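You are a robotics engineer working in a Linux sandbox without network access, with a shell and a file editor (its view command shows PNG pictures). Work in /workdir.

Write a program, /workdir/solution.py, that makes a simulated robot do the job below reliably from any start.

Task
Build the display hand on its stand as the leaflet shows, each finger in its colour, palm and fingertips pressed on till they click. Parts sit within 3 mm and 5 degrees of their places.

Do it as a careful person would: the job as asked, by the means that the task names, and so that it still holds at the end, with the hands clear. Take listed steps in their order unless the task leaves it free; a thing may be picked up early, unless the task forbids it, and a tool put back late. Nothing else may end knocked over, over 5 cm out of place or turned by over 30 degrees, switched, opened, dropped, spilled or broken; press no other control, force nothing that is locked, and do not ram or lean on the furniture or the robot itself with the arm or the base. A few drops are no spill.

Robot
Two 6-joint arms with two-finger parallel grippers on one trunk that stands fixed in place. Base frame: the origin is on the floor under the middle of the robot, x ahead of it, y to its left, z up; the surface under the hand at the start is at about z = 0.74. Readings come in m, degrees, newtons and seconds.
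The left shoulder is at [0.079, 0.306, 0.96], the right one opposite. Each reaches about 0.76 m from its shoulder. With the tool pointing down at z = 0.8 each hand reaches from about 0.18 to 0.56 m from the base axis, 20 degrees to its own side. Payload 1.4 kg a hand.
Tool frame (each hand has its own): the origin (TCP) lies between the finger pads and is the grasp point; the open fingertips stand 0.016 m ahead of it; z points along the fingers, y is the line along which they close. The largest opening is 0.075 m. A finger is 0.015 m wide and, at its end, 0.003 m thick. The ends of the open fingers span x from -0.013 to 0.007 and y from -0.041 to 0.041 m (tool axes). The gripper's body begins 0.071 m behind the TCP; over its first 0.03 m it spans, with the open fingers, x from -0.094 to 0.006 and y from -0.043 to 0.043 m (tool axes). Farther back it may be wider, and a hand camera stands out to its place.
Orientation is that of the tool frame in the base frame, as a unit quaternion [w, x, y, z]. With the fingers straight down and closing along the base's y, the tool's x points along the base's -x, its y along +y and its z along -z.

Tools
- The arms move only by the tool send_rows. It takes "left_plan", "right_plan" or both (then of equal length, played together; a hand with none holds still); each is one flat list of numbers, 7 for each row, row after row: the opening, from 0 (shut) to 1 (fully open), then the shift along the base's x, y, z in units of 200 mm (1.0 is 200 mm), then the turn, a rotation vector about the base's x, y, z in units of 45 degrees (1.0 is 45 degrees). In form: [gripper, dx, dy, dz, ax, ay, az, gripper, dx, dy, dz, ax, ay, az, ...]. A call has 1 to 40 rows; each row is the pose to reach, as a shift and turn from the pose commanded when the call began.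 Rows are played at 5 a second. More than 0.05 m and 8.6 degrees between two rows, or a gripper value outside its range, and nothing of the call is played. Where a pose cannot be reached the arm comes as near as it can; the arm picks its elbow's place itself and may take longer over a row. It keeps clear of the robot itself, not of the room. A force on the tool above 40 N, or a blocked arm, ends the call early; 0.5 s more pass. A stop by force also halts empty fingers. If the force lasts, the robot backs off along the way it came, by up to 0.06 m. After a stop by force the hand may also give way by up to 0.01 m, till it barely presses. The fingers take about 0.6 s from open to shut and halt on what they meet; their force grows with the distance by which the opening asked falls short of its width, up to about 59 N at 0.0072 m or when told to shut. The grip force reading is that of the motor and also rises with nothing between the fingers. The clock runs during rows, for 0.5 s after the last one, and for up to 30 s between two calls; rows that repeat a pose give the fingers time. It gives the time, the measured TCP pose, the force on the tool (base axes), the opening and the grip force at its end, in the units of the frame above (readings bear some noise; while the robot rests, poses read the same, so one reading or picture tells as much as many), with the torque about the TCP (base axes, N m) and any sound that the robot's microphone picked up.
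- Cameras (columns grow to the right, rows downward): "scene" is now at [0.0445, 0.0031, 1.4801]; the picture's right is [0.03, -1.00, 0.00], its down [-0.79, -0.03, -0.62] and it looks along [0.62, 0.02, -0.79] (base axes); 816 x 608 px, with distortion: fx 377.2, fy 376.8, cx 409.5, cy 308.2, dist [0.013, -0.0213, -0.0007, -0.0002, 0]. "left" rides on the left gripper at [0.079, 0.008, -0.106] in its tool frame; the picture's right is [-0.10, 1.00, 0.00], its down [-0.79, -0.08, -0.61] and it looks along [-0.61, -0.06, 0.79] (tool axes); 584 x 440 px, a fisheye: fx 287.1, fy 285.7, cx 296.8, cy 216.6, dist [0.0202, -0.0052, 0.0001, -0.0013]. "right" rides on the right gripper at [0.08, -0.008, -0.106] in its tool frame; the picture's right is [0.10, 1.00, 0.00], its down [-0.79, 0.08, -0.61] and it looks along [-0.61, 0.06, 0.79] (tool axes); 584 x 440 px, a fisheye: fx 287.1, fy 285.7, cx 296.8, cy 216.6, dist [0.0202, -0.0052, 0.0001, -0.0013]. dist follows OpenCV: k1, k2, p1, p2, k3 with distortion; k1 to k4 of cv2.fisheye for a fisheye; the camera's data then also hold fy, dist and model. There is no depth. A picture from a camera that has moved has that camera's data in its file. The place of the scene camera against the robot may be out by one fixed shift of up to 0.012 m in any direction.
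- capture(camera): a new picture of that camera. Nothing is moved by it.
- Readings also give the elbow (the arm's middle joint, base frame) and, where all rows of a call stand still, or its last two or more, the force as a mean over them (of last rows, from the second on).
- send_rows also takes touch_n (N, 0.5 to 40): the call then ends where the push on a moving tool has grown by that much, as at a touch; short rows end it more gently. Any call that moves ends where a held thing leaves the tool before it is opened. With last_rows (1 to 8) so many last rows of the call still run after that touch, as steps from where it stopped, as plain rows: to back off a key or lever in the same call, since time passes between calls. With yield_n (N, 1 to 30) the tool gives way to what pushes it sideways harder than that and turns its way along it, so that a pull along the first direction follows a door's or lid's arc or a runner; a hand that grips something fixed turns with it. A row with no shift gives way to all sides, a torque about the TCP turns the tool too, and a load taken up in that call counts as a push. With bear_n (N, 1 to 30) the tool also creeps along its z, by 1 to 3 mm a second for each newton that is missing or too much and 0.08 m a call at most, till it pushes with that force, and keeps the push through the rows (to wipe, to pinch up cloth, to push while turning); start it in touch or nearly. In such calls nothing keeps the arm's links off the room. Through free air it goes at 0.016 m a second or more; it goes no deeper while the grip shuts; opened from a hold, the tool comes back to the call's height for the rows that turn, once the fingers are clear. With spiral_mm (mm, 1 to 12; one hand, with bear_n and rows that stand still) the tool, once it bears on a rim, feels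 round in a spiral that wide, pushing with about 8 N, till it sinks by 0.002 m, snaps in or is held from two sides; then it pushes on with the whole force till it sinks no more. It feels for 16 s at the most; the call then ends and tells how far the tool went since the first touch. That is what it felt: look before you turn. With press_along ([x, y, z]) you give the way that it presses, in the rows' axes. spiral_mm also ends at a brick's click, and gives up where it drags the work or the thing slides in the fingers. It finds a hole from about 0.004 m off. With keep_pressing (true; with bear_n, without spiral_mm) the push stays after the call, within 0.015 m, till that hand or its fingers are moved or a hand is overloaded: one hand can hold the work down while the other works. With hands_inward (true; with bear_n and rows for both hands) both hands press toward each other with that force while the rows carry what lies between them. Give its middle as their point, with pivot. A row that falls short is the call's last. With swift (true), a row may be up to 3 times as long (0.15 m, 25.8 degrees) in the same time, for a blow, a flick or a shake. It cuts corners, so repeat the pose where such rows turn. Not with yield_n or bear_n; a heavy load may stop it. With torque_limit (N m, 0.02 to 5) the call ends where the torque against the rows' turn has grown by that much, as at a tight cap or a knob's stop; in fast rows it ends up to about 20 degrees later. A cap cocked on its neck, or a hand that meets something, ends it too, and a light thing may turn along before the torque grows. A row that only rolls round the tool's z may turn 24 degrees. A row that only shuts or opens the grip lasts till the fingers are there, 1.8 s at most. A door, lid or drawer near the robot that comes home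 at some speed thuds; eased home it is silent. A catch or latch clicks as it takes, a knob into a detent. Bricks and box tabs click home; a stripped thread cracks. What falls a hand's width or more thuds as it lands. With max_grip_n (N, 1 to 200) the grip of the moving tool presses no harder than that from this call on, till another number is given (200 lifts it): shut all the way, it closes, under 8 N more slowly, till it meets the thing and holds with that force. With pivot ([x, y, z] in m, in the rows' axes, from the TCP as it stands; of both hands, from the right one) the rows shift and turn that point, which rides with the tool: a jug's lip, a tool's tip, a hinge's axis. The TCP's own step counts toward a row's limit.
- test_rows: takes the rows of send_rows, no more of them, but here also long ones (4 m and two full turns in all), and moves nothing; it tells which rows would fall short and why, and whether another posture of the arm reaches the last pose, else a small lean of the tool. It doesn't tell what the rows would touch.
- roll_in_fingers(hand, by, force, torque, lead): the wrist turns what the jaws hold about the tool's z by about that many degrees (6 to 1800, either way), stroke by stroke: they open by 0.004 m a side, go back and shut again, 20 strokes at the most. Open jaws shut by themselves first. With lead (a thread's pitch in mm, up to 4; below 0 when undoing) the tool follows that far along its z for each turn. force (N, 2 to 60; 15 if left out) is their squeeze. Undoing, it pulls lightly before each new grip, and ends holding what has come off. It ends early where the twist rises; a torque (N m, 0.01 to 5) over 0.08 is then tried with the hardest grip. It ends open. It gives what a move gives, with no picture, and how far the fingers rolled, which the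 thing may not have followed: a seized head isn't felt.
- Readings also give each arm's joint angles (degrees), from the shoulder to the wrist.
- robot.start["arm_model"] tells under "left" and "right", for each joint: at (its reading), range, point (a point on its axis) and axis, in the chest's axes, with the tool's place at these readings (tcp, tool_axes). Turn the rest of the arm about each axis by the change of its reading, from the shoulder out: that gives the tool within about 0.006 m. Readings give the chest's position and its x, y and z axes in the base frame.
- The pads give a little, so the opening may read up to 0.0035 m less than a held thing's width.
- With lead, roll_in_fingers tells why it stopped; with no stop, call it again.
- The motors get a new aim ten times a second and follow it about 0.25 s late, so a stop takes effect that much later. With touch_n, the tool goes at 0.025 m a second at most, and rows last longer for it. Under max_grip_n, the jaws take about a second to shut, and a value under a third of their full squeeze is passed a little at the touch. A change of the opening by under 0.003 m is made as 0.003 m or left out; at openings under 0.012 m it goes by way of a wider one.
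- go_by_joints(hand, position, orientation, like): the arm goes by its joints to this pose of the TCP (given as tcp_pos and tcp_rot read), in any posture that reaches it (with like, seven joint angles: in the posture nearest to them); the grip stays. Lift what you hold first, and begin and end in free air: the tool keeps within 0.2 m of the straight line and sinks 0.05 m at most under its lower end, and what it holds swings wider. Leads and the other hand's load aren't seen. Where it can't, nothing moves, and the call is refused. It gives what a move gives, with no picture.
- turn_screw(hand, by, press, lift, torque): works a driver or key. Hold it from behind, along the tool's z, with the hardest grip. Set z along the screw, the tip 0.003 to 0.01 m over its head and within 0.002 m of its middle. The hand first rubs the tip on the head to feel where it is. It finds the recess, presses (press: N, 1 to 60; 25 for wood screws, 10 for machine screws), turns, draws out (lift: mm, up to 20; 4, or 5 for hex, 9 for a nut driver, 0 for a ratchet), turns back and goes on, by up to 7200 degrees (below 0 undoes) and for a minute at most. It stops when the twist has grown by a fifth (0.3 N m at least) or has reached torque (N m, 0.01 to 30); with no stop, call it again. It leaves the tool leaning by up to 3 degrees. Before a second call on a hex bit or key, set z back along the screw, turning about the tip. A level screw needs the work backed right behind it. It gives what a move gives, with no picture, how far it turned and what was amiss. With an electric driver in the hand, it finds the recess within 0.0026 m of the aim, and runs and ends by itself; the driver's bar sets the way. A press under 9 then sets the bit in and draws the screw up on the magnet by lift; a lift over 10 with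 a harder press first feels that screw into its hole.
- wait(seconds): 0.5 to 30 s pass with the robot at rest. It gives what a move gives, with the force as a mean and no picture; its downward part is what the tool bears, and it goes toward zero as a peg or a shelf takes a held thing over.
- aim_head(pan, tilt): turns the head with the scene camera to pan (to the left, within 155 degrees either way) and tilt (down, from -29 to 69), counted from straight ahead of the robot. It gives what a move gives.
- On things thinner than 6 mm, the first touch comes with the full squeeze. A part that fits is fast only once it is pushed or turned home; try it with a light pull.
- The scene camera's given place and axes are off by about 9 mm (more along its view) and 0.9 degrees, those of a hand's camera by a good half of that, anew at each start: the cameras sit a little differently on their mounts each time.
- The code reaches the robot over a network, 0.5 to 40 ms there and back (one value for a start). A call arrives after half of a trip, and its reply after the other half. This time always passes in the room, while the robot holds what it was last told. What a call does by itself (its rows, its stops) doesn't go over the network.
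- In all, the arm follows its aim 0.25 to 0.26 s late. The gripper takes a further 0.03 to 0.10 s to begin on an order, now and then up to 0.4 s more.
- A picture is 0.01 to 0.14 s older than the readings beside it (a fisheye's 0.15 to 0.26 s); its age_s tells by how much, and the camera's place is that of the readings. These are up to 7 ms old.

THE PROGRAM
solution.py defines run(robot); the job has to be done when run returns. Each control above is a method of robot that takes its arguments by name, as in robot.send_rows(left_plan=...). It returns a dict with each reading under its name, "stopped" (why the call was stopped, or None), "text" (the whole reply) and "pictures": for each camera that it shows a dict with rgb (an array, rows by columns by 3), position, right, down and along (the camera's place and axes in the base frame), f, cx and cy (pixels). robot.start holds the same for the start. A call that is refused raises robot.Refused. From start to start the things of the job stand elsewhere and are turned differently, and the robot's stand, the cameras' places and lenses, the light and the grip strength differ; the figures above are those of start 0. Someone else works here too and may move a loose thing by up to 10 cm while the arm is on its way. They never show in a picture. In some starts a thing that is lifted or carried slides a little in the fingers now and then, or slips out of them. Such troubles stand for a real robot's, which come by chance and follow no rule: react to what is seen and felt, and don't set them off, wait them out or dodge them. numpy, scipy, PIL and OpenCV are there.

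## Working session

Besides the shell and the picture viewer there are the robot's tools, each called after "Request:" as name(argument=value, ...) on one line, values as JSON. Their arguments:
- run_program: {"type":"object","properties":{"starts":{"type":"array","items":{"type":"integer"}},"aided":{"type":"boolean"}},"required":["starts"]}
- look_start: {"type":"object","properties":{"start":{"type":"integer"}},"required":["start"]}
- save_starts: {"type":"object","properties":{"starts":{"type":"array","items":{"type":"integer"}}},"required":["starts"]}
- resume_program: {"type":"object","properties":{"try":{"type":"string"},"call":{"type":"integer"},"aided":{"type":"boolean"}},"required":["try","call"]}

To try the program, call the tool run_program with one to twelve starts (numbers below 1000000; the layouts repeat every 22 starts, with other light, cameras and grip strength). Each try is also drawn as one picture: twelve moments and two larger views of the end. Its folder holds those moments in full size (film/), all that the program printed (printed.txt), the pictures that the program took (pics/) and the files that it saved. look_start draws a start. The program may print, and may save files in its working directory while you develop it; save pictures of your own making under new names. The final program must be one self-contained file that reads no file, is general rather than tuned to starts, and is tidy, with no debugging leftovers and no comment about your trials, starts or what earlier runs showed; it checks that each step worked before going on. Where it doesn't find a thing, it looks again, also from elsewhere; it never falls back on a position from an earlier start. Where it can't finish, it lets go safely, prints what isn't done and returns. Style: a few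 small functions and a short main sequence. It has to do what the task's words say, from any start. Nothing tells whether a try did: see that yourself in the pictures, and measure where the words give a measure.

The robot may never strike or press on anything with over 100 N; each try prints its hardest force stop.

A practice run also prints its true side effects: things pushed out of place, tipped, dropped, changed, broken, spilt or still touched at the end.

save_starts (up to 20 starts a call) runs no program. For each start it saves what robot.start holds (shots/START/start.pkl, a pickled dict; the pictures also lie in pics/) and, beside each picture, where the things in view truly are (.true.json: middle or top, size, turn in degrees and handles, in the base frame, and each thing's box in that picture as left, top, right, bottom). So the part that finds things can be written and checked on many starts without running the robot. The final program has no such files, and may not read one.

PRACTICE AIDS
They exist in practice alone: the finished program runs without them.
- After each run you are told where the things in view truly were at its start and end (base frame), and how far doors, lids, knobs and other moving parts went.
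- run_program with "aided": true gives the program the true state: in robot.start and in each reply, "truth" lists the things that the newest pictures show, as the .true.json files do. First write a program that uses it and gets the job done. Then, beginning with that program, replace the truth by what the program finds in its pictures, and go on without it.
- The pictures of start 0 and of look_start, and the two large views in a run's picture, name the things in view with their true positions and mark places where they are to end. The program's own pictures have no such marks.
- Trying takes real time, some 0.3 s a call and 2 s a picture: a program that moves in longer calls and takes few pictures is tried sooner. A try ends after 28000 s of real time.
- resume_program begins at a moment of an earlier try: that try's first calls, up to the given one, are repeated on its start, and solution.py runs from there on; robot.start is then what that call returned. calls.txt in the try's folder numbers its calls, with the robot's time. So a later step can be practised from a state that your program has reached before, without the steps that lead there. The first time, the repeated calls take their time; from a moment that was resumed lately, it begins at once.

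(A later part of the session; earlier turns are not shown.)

View /workdir/runs/003_start2/pics/000_scene.png

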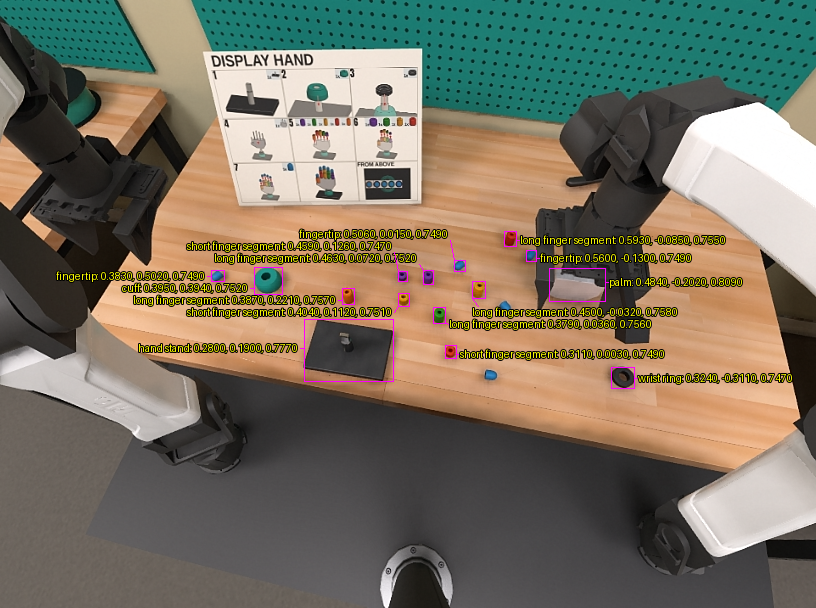

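View /workdir/v/m1.png

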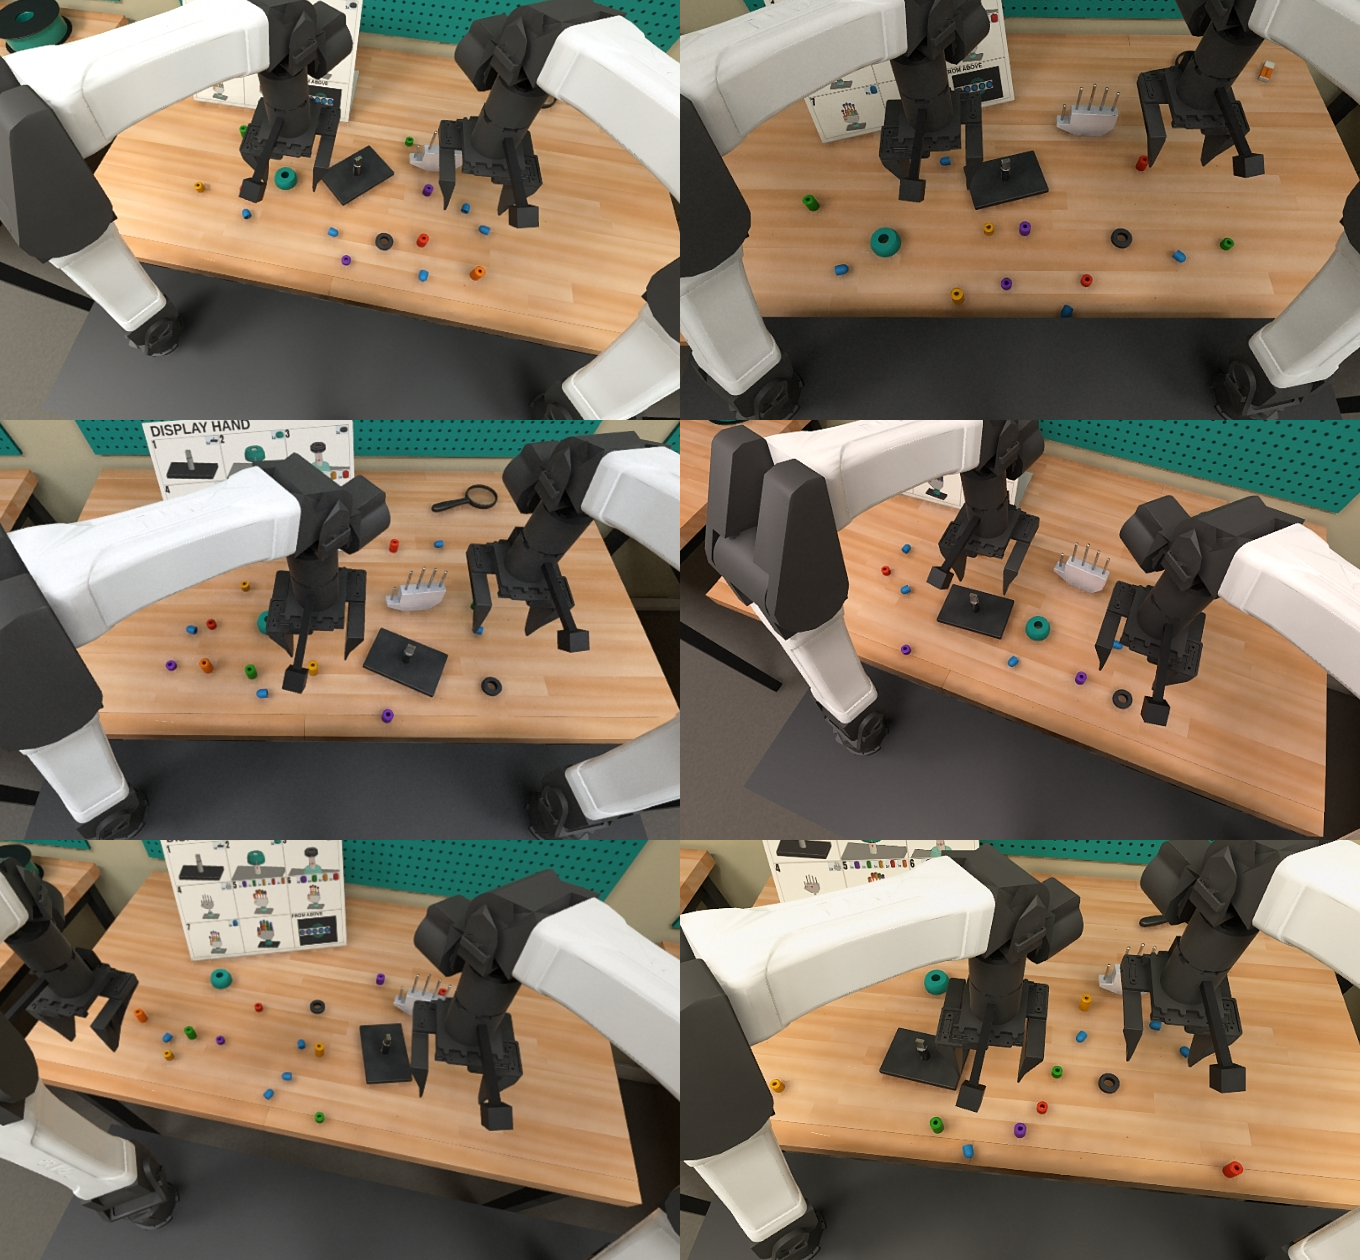

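View /workdir/v/m2.png

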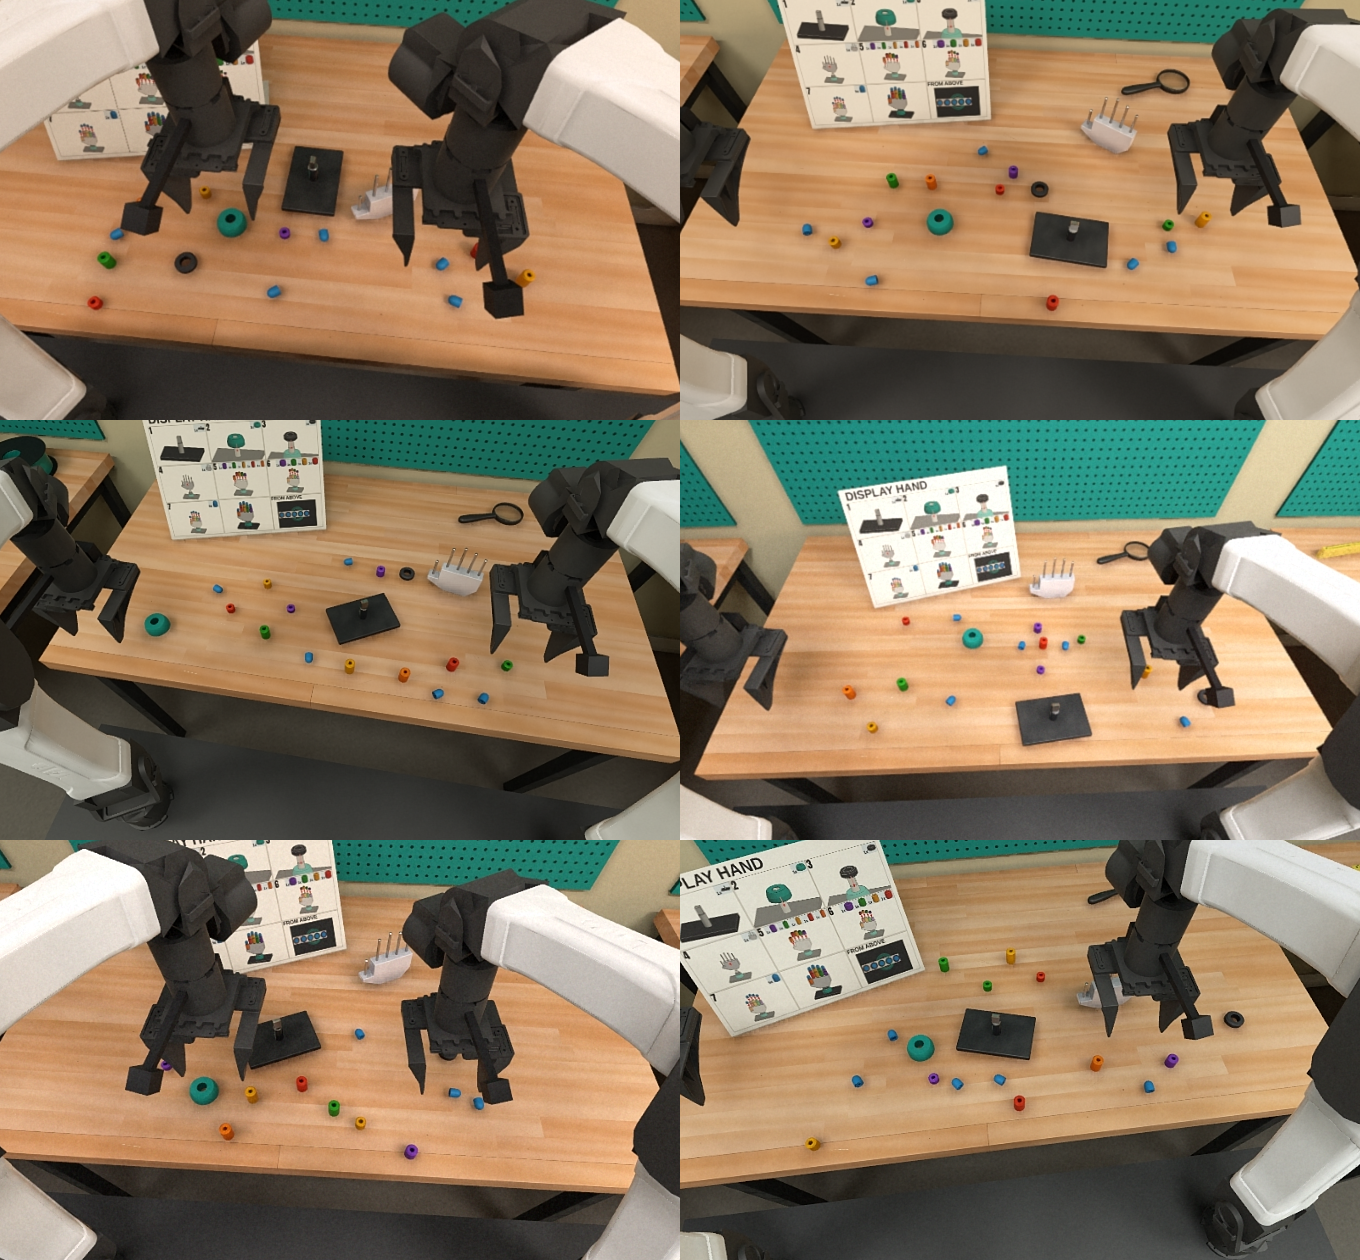

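View /workdir/v/m3.png

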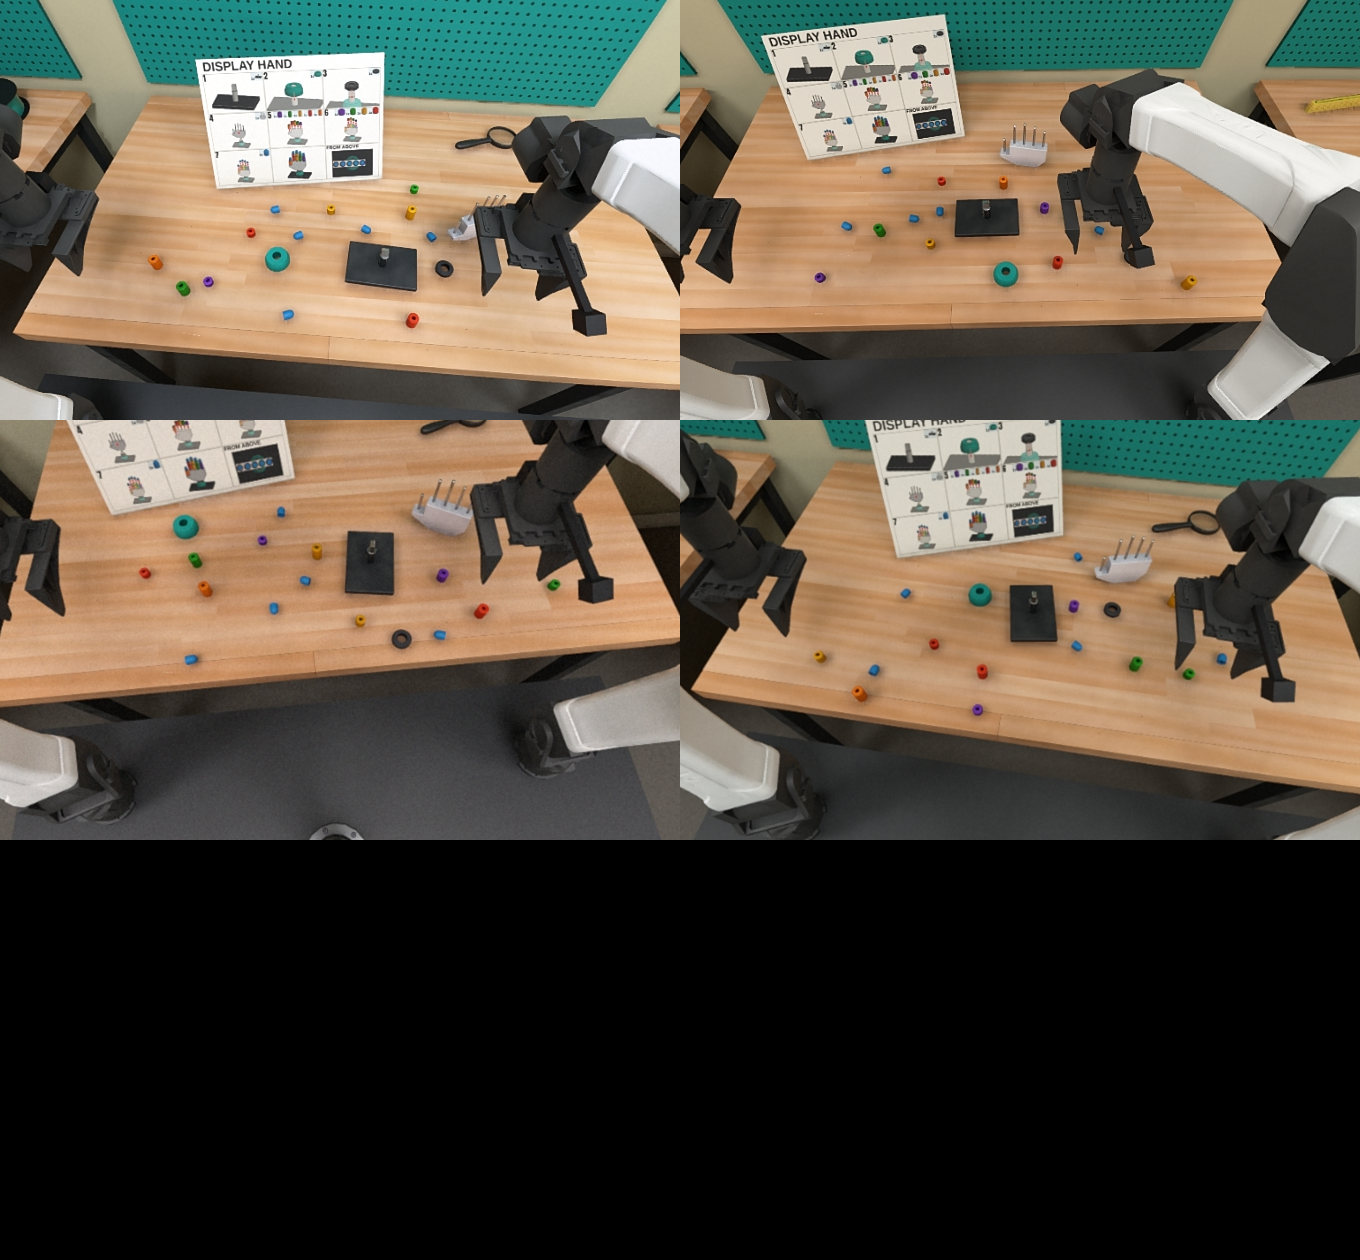

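```bash
cd /workdir; cat > solution.py <<'EOF'
import numpy as np, time, pickle, os
from scipy.spatial.transform import Rotation as Rot
def pose(r,h):
    q=r[h+'_tcp_rot']; return np.array(r[h+'_tcp_pos']), Rot.from_quat([q[1],q[2],q[3],q[0]])
DOWN=Rot.from_rotvec([0,np.pi,0])
def ori(yaw,pitch=0): return Rot.from_euler('z',yaw,degrees=True)*Rot.from_euler('y',-pitch,degrees=True)*DOWN
class R:
    def __init__(s,robot): s.robot=robot; s.r=robot.start; s.log=[]
    def go(s,h,p,o,g=1.0,hold=1,step=0.03):
        p0,o0=pose(s.r,h); d=np.array(p)-p0; rv=(o*o0.inv()).as_rotvec(degrees=True)
        n=int(max(1,np.ceil(np.linalg.norm(d)/step),np.ceil(np.linalg.norm(rv)/7)))
        rows=[]
        for k in list(range(1,n+1))+[n]*hold: rows+=[g,*(d*k/n/0.2),*(rv*k/n/45)]
        t=time.time()
        s.r=s.robot.send_rows(**{h+'_plan':[float(v) for v in rows]})
        p1,o1=pose(s.r,h)
        print(h,'n',n,'err',np.round((p1-p)*1000,1),np.round((o1*o.inv()).as_rotvec(degrees=True),2),'F',s.r[h+'_wrist_force'],s.r['stopped'],'t',s.r['t'],'real',round(time.time()-t,2),list(s.r['pictures']))
    def cap(s,c):
        t=time.time(); r=s.robot.capture(camera=c); s.log.append(r); print('cap',c,round(time.time()-t,2),list(r.keys()) if len(s.log)==1 else '', r.get('t')); return r
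def run(robot):
    print(os.getcwd(), [m for m in dir(robot) if not m.startswith('_')])
    a=R(robot)
    a.go('right',[0.47,-0.042,0.95],ori(0)); print(a.r['text'])
    a.go('right',[0.47,-0.042,0.86],ori(0)); a.go('right',[0.47,-0.042,0.86],ori(0)); a.go('right',[0.47,-0.042,0.86],ori(0)); r=a.cap('right'); print(r['text']); print(r.get('truth'))
    a.go('right',[0.48,-0.042,0.84],ori(0,30)); a.go('right',[0.48,-0.042,0.84],ori(0,30)); a.cap('right')
    a.go('right',[0.476,-0.03,0.84],ori(70,30)); a.go('right',[0.476,-0.03,0.84],ori(70,30)); a.cap('right')
    a.go('right',[0.55,-0.15,0.93],ori(0,30)); a.go('right',[0.59,-0.16,0.87],ori(15,40)); a.cap('right'); a.cap('scene')
    a.go('right',[0.5,-0.15,0.95],ori(0,20));
    a.go('right',[0.366,-0.266,0.80],ori(0,0)); a.go('right',[0.366,-0.266,0.79],ori(0,0)); a.cap('right')
    a.go('right',[0.366,-0.266,0.79],ori(0,0),g=0,hold=4); a.cap('right')
    a.go('right',[0.366,-0.266,0.79],ori(0,0),g=0.3,hold=4); a.cap('right')
    a.go('left',[0.58,0.2,0.95],ori(0,50)); a.go('left',[0.66,0.2,0.90],ori(0,50)); a.cap('left')
    a.go('left',[0.56,0.0,0.85],ori(0,20)); a.go('left',[0.58,-0.02,0.79],ori(0,30)); a.cap('left'); a.cap('scene')
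    pickle.dump(a.log,open('log.pkl','wb'))
EOF
```

```text
(no output)
```

Request:
run_program(starts=[0], aided=true)

```text
start 0: the program ran to its end; ended at 32 s after 30 calls; force stops 0; side effects: none; picture: runs/004_start0/film.png
truly, at the start (base frame, m): hand stand middle [0.476, -0.042, 0.777], turned -95.0 degrees; cuff middle [0.325, 0.005, 0.752], turned -53.0 degrees; wrist ring middle [0.423, -0.303, 0.747], turned 41.0 degrees; long finger segment middle [0.346, -0.074, 0.757], turned 131.0 degrees; long finger segment middle [0.562, -0.266, 0.755], turned -97.0 degrees; short finger segment middle [0.488, -0.18, 0.749], turned 12.0 degrees; long finger segment middle [0.416, -0.158, 0.758], turned -103.0 degrees; short finger segment middle [0.46, 0.37, 0.751], turned -42.0 degrees; long finger segment middle [0.369, 0.114, 0.756], turned -92.0 degrees; short finger segment middle [0.421, -0.418, 0.749], turned 13.0 degrees; long finger segment middle [0.366, -0.266, 0.752], turned -19.0 degrees; short finger segment middle [0.427, 0.234, 0.747], turned -82.0 degrees; palm middle [0.629, -0.149, 0.809], turned -69.0 degrees; fingertip middle [0.36, 0.375, 0.749], turned -177.0 degrees; fingertip middle [0.506, 0.138, 0.749], turned -61.0 degrees; fingertip middle [0.442, 0.131, 0.749], turned 160.0 degrees
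truly, at the end (base frame, m): hand stand middle [0.476, -0.042, 0.777], turned -95.0 degrees; cuff middle [0.325, 0.005, 0.752], turned -53.0 degrees; wrist ring middle [0.423, -0.303, 0.747], turned 41.0 degrees; long finger segment middle [0.346, -0.074, 0.757], turned 131.0 degrees; long finger segment middle [0.562, -0.266, 0.755], turned -97.0 degrees; short finger segment middle [0.488, -0.18, 0.749], turned 12.0 degrees; long finger segment middle [0.416, -0.158, 0.758], turned -103.0 degrees; short finger segment middle [0.46, 0.37, 0.751], turned -42.0 degrees; long finger segment middle [0.369, 0.114, 0.756], turned -92.0 degrees; short finger segment middle [0.421, -0.418, 0.749], turned 13.0 degrees; long finger segment middle [0.366, -0.266, 0.752], turned -19.0 degrees; short finger segment middle [0.427, 0.234, 0.747], turned -82.0 degrees; palm middle [0.629, -0.149, 0.809], turned -69.0 degrees; fingertip middle [0.36, 0.375, 0.749], turned -177.0 degrees; fingertip middle [0.506, 0.138, 0.749], turned -61.0 degrees; fingertip middle [0.442, 0.131, 0.749], turned 160.0 degrees
759]}, {'name': 'long finger segment', 'centre': [0.366, -0.266, 0.752], 'size': [0.021, 0.021, 0.025], 'yaw': -19.0, 'tilt': 0, 'foot_top_z': [0.74, 0.765]}, {'name': 'short finger segment', 'centre': [0.427, 0.234, 0.747], 'size': [0.019, 0.019, 0.015], 'yaw': -82.0, 'tilt': 0, 'foot_top_z': [0.74, 0.755]}, {'name': 'palm', 'centre': [0.629, -0.149, 0.809], 'size': [0.119, 0.025, 0.138], 'yaw': -69.0, 'tilt': 0, 'foot_top_z': [0.74, 0.879]}, {'name': 'fingertip', 'centre': [0.36, 0.375, 0.749], 'size': [0.018, 0.018, 0.021], 'yaw': -177.0, 'tilt': 90, 'foot_top_z': [0.74, 0.758]}, {'name': 'fingertip', 'centre': [0.506, 0.138, 0.749], 'size': [0.018, 0.018, 0.021], 'yaw': -61.0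, 'tilt': 90, 'foot_top_z': [0.74, 0.758]}, {'name': 'fingertip', 'centre': [0.442, 0.131, 0.749], 'size': [0.018, 0.018, 0.021], 'yaw': 160.0, 'tilt': 90, 'foot_top_z': [0.74, 0.758]}]
right n 5 err [-5.4 -3.7 -6.9] [-0.66  0.93 -0.18] F [-4.2, -4.4, -0.5] None t 7.1 real 0.54 []
right n 1 err [-0.8  0.4 -0.8] [-0.22 -0.02 -0.06] F [-3.3, -3.2, -0.7] None t 8.0 real 0.28 []
cap right 0.65  None
right n 11 err [ 6.2  4.9 10.1] [ 0.96 -0.14 -0.23] F [1.7, -0.1, 1.1] None t 11.0 real 0.72 []
right n 1 err [-0.1  0.3 -0.7] [0.28 0.42 0.31] F [1.0, 0.7, 0.8] None t 11.9 real 0.51 []
cap right 0.77  None
right n 11 err [-0.4  0.9 -0.3] [ 0.15 -0.13  0.75] F [-2.8, -0.9, -0.6] None t 14.8 real 0.62 []
right n 3 err [ 0.8 -1.5  3.4] [-0.18 -0.22 -0.65] F [-2.1, -0.6, -0.1] None t 16.1 real 0.33 []
cap right 1.25  None
cap scene 0.82  None
right n 4 err [-1.4 -0.8 -8.4] [-0.06  1.    0.34] F [0.2, -0.6, -1.7] None t 17.7 real 0.39 []
right n 8 err [3.1 0.  6.8] [-0.34 -1.15 -0.69] F [0.4, 0.4, 0.0] None t 20.0 real 0.6 []
right n 1 err [-1.4  0.1 -0.9] [-0.11  0.34  0.11] F [0.7, 0.9, 0.2] None t 20.9 real 0.25 []
cap right 0.67  None
right n 1 err [-0.4  0.1 -1.2] [ 0.34  0.23 -0.11] F [-0.5, 1.0, 1.0] None t 22.4 real 0.41 []
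cap right 1.0  None
right n 1 err [-0.5  0.5 -1.1] [0.34 0.23 0.  ] F [-0.3, -0.7, -0.4] None t 24.0 real 0.46 []
cap right 0.67  None
left n 12 err [-1.8  1.2  0.5] [ 0.25  0.46 -0.26] F [-2.0, 0.1, -0.9] None t 27.1 real 0.7 []
left n 4 err [ 0.4 -1.2  1.6] [-0.24 -0.67  0.52] F [-3.0, 0.9, 0.0] None t 28.6 real 0.35 []
cap left 1.06  None
left n 8 err [27.5 47.4 19.1] [-0.51 -8.38 -0.44] F [-1.5, 0.4, 1.8] None t 30.5 real 0.52 []
left n 4 err [-2.1 30.2 23.5] [-0.05  1.98 -0.25] F [-1.7, 0.9, 0.7] None t 31.6 real 0.32 []
cap left 0.7  None
cap scene 0.89  None
```

```bash
cd /workdir; ls runs/004_start0 runs/004_start0/pics; cut -c1-400 runs/004_start0/printed.txt | head -70; head -8 runs/004_start0/calls.txt | cut -c1-300
```

```text
runs/004_start0:
calls.txt
film
film.png
log.pkl
pics
printed.txt
solution.py

runs/004_start0/pics:
000_left.json
000_left.png
000_right.json
000_right.png
000_scene.json
000_scene.png
006_right.json
006_right.png
009_right.json
009_right.png
013_right.json
013_right.png
017_right.json
017_right.png
018_scene.json
018_scene.png
022_right.json
022_right.png
025_right.json
025_right.png
027_right.json
027_right.png
031_left.json
031_left.png
034_left.json
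034_left.png
035_scene.json
035_scene.png
/workdir/runs/004_start0 ['Refused', 'start']
right n 11 err [-34.5 -74.6   6.2] [ 0.46 -0.34  0.11] F [6.5, 3.1, 1.9] None t 2.5 real 0.64 []
t: 2.5
left_tcp_pos: [0.2996, 0.3988, 0.991]
left_tcp_rot: [-0.002, -0.002, 1.0, 0.007]
left_wrist_force: [0.1, 0.0, 0.2]
left_ft_torque: [0.0, -0.03, -0.02]
left_width: 0.075
left_finger_force: 0.1
left_joint angles: [-18.8, 6.1, 0.0, 95.7, 78.1, 90.9, -18.6]
left_elbow: [0.106, 0.3148, 1.2231]
right_tcp_pos: [0.4355, -0.1166, 0.9562]
right_tcp_rot: [0.003, -0.001, 1.0, 0.004]
right_wrist_force: [6.5, 3.1, 1.9]
right_ft_torque: [-0.03, 0.08, 0.05]
right_width: 0.075
right_finger_force: 0.1
right_joint angles: [23.5, 45.7, 0.0, 46.0, 87.7, 89.6, 23.4]
right_elbow: [0.2521, -0.217, 1.144]
right hand out of reach, approached as far as the arm can: row 9 (row 9: joint 4 at its end (1 is at the shoulder); short by 0.025 m and 0.0 degrees)
right joints allow a turn about the tool's z of: [90.0, -20.0]
chest position: [-0.0, 0.0001, 0.96]
chest axes: [[1.0, 0.0, 0.0], [0.0, 1.0, 0.0], [0.0, 0.0, 1.0]]
head pan, tilt: [2.0, 51.9]
right n 5 err [-9.9 -8.9  3. ] [-0.34  1.38  0.11] F [-2.4, -1.1, 0.1] None t 4.0 real 0.43 []
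right n 1 err [-1.4 -1.3  4. ] [ 0.57 -1.26  0.23] F [1.1, 0.9, -1.2] None t 4.7 real 0.2 []
right n 1 err [-2.2 -2.4 -0.4] [ 0.34 -0.8  -0.23] F [4.6, 1.4, -0.5] None t 5.4 real 0.19 []
cap right 1.24 ['stopped', 'text', 'taken', 'truth', 'pictures'] None
taken
[{'name': 'hand stand', 'centre': [0.476, -0.042, 0.777], 'size': [0.15, 0.1, 0.074], 'yaw': -95.0, 'tilt': 0, 'foot_top_z': [0.74, 0.814]}, {'name': 'cuff', 'centre': [0.325, 0.005, 0.752], 'size': [0.054, 0.054, 0.024], 'yaw': -53.0, 'tilt': 0, 'foot_top_z': [0.74, 0.764]}, {'name': 'wrist ring', 'centre': [0.423, -0.303, 0.747], 'size': [0.038, 0.038, 0.014], 'yaw': 41.0, 'tilt': 0, 'foot_top_z
right n 5 err [-5.4 -3.7 -6.9] [-0.66  0.93 -0.18] F [-4.2, -4.4, -0.5] None t 7.1 real 0.54 []
right n 1 err [-0.8  0.4 -0.8] [-0.22 -0.02 -0.06] F [-3.3, -3.2, -0.7] None t 8.0 real 0.28 []
cap right 0.65  None
right n 11 err [ 6.2  4.9 10.1] [ 0.96 -0.14 -0.23] F [1.7, -0.1, 1.1] None t 11.0 real 0.72 []
right n 1 err [-0.1  0.3 -0.7] [0.28 0.42 0.31] F [1.0, 0.7, 0.8] None t 11.9 real 0.51 []
cap right 0.77  None
right n 11 err [-0.4  0.9 -0.3] [ 0.15 -0.13  0.75] F [-2.8, -0.9, -0.6] None t 14.8 real 0.62 []
right n 3 err [ 0.8 -1.5  3.4] [-0.18 -0.22 -0.65] F [-2.1, -0.6, -0.1] None t 16.1 real 0.33 []
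cap right 1.25  None
cap scene 0.82  None
right n 4 err [-1.4 -0.8 -8.4] [-0.06  1.    0.34] F [0.2, -0.6, -1.7] None t 17.7 real 0.39 []
right n 8 err [3.1 0.  6.8] [-0.34 -1.15 -0.69] F [0.4, 0.4, 0.0] None t 20.0 real 0.6 []
right n 1 err [-1.4  0.1 -0.9] [-0.11  0.34  0.11] F [0.7, 0.9, 0.2] None t 20.9 real 0.25 []
cap right 0.67  None
right n 1 err [-0.4  0.1 -1.2] [ 0.34  0.23 -0.11] F [-0.5, 1.0, 1.0] None t 22.4 real 0.41 []
cap right 1.0  None
right n 1 err [-0.5  0.5 -1.1] [0.34 0.23 0.  ] F [-0.3, -0.7, -0.4] None t 24.0 real 0.46 []
cap right 0.67  None
left n 12 err [-1.8  1.2  0.5] [ 0.25  0.46 -0.26] F [-2.0, 0.1, -0.9] None t 27.1 real 0.7 []
left n 4 err [ 0.4 -1.2  1.6] [-0.24 -0.67  0.52] F [-3.0, 0.9, 0.0] None t 28.6 real 0.35 []
cap left 1.06  None
left n 8 err [27.5 47.4 19.1] [-0.51 -8.38 -0.44] F [-1.5, 0.4, 1.8] None t 30.5 real 0.52 []
left n 4 err [-2.1 30.2 23.5] [-0.05  1.98 -0.25] F [-1.7, 0.9, 0.7] None t 31.6 real 0.32 []
cap left 0.7  None
cap scene 0.89  None
1 2.5 s send_rows
2 4.0 s send_rows
3 4.7 s send_rows
4 5.4 s send_rows
5 5.4 s capture
6 7.1 s send_rows
7 8.0 s send_rows
8 8.0 s capture
```

```bash
cd /workdir; cat > mont.py <<'EOF'
import sys,cv2,numpy as np
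def mont(files,out,cols=2,scale=1.0,crop=None):
    ims=[]
    for f in files:
        im=cv2.imread(f) if isinstance(f,str) else f
        if crop: im=im[crop[1]:crop[3],crop[0]:crop[2]]
        if scale!=1: im=cv2.resize(im,None,fx=scale,fy=scale,interpolation=cv2.INTER_CUBIC if scale>1 else cv2.INTER_AREA)
        im=im.copy()
        if isinstance(f,str): cv2.putText(im,f.split('/')[-1][:-4],(3,14),0,0.5,(0,255,255),1)
        ims.append(im)
    H=max(i.shape[0] for i in ims); W=max(i.shape[1] for i in ims)
    ims=[cv2.copyMakeBorder(i,0,H-i.shape[0],0,W-i.shape[1],0) for i in ims]
    while len(ims)%cols: ims.append(np.zeros_like(ims[0]))
    cv2.imwrite(out,np.vstack([np.hstack(ims[i:i+cols]) for i in range(0,len(ims),cols)]))
if __name__=='__main__':
    import argparse
    a=argparse.ArgumentParser(); a.add_argument('f',nargs='+'); a.add_argument('-o',default='v/a.png'); a.add_argument('-c',type=int,default=2); a.add_argument('-s',type=float,default=1); a.add_argument('-r',type=int,nargs=4)
    a=a.parse_args(); mont(a.f,a.o,a.c,a.s,a.r)
EOF
P=runs/004_start0/pics; python3 mont.py $P/{006,009,013,017,022,025,027}_right.png $P/{031,034}_left.png -c 3
```

```text
(no output)
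```

View /workdir/v/a.png

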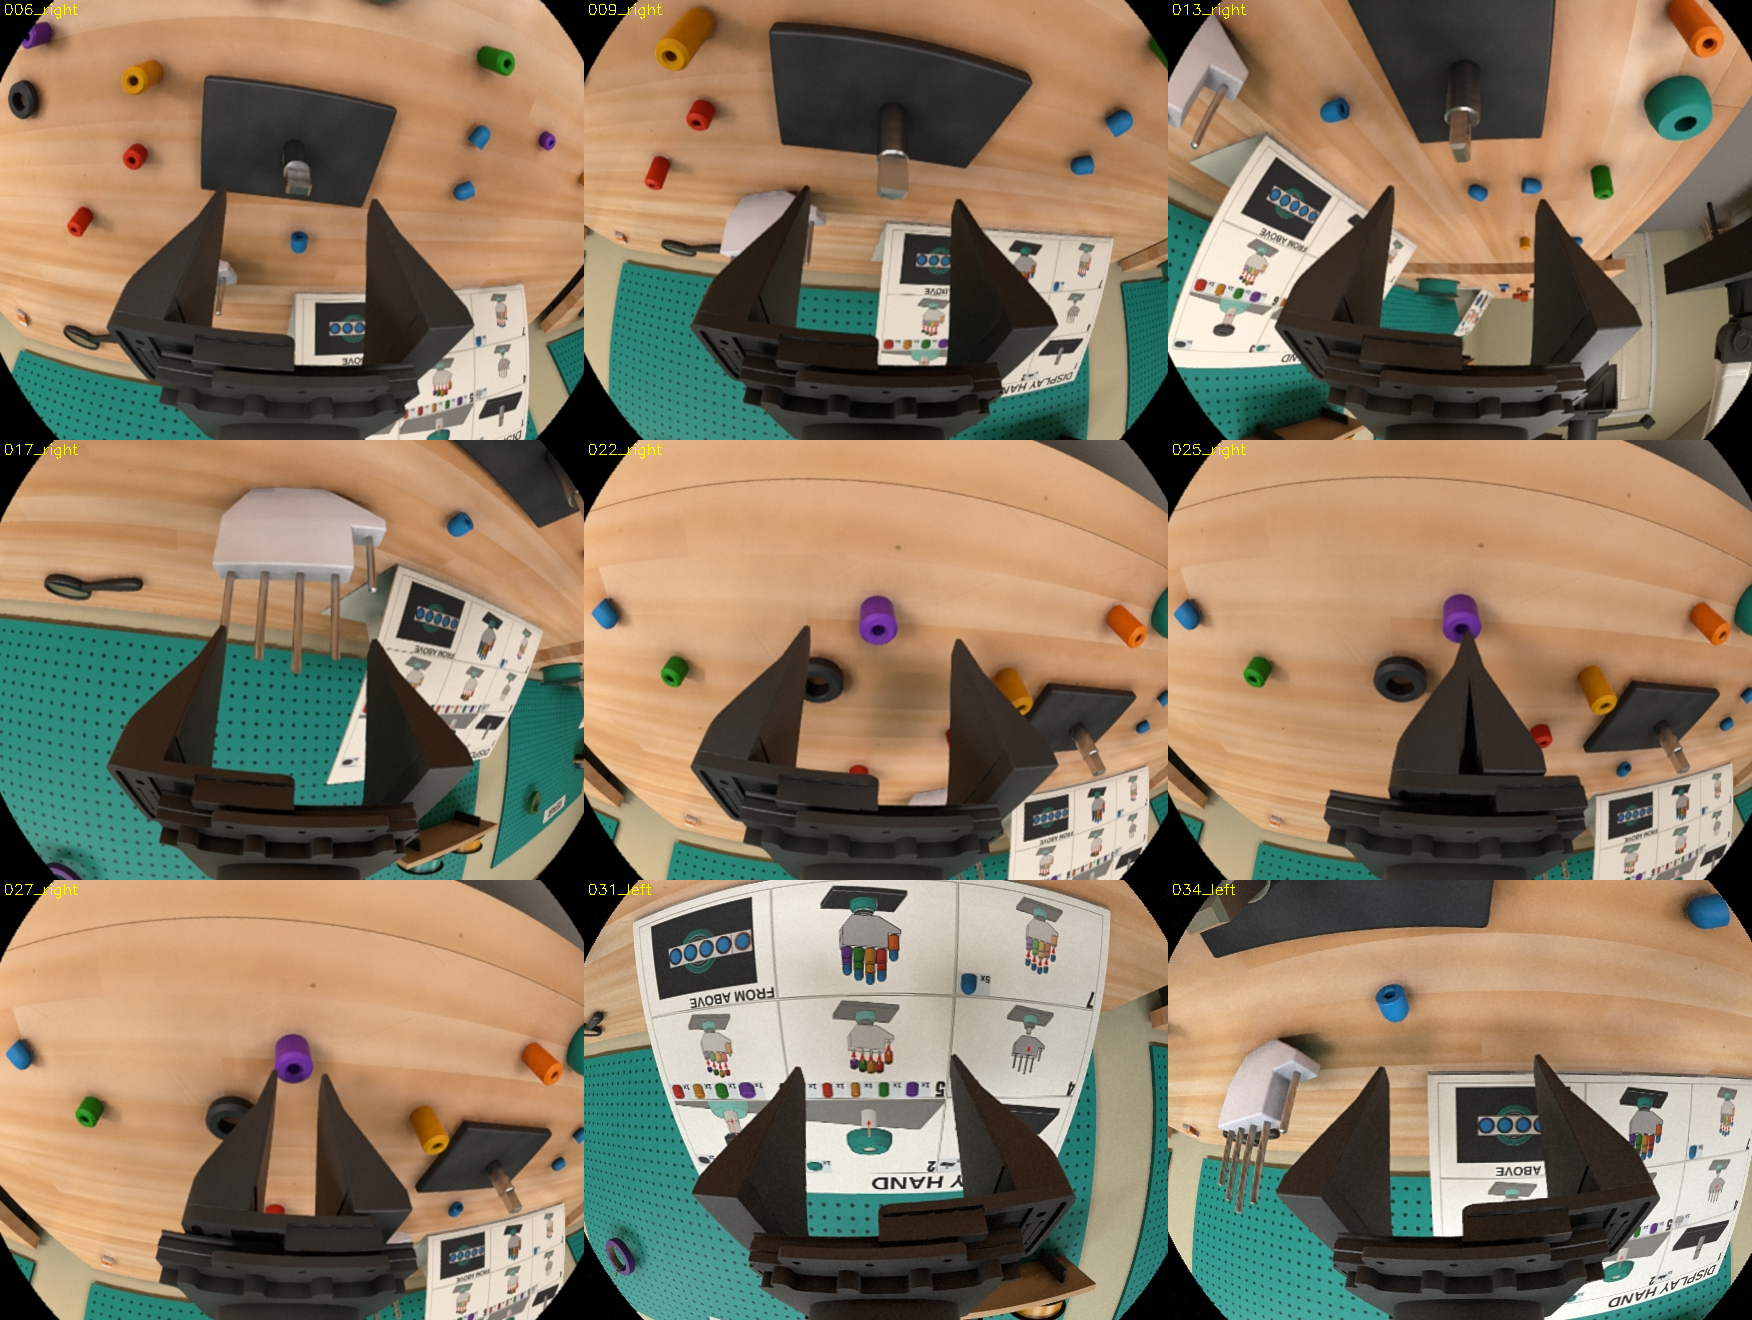

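```bash
cd /workdir; python3 -c "
import cv2,numpy as np
from mont import mont
P='runs/004_start0/pics/'
def c(f,x0,y0,x1,y1,s): return cv2.resize(cv2.imread(P+f+'.png')[y0:y1,x0:x1][::-1,::-1],None,fx=s,fy=s,interpolation=cv2.INTER_CUBIC)
mont([c('009_right',250,90,370,210,4),c('013_right',235,50,355,170,4),c('017_right',190,20,410,240,2.2),c('031_left',40,0,360,200,1.5),c('034_left',194,90,254,150,8),c('022_right',264,150,324,210,8)],'v/a.png',3)
cv2.imwrite('v/b.png',c('031_left',40,0,540,300,2.6))
"
```

```text
(no output)
```

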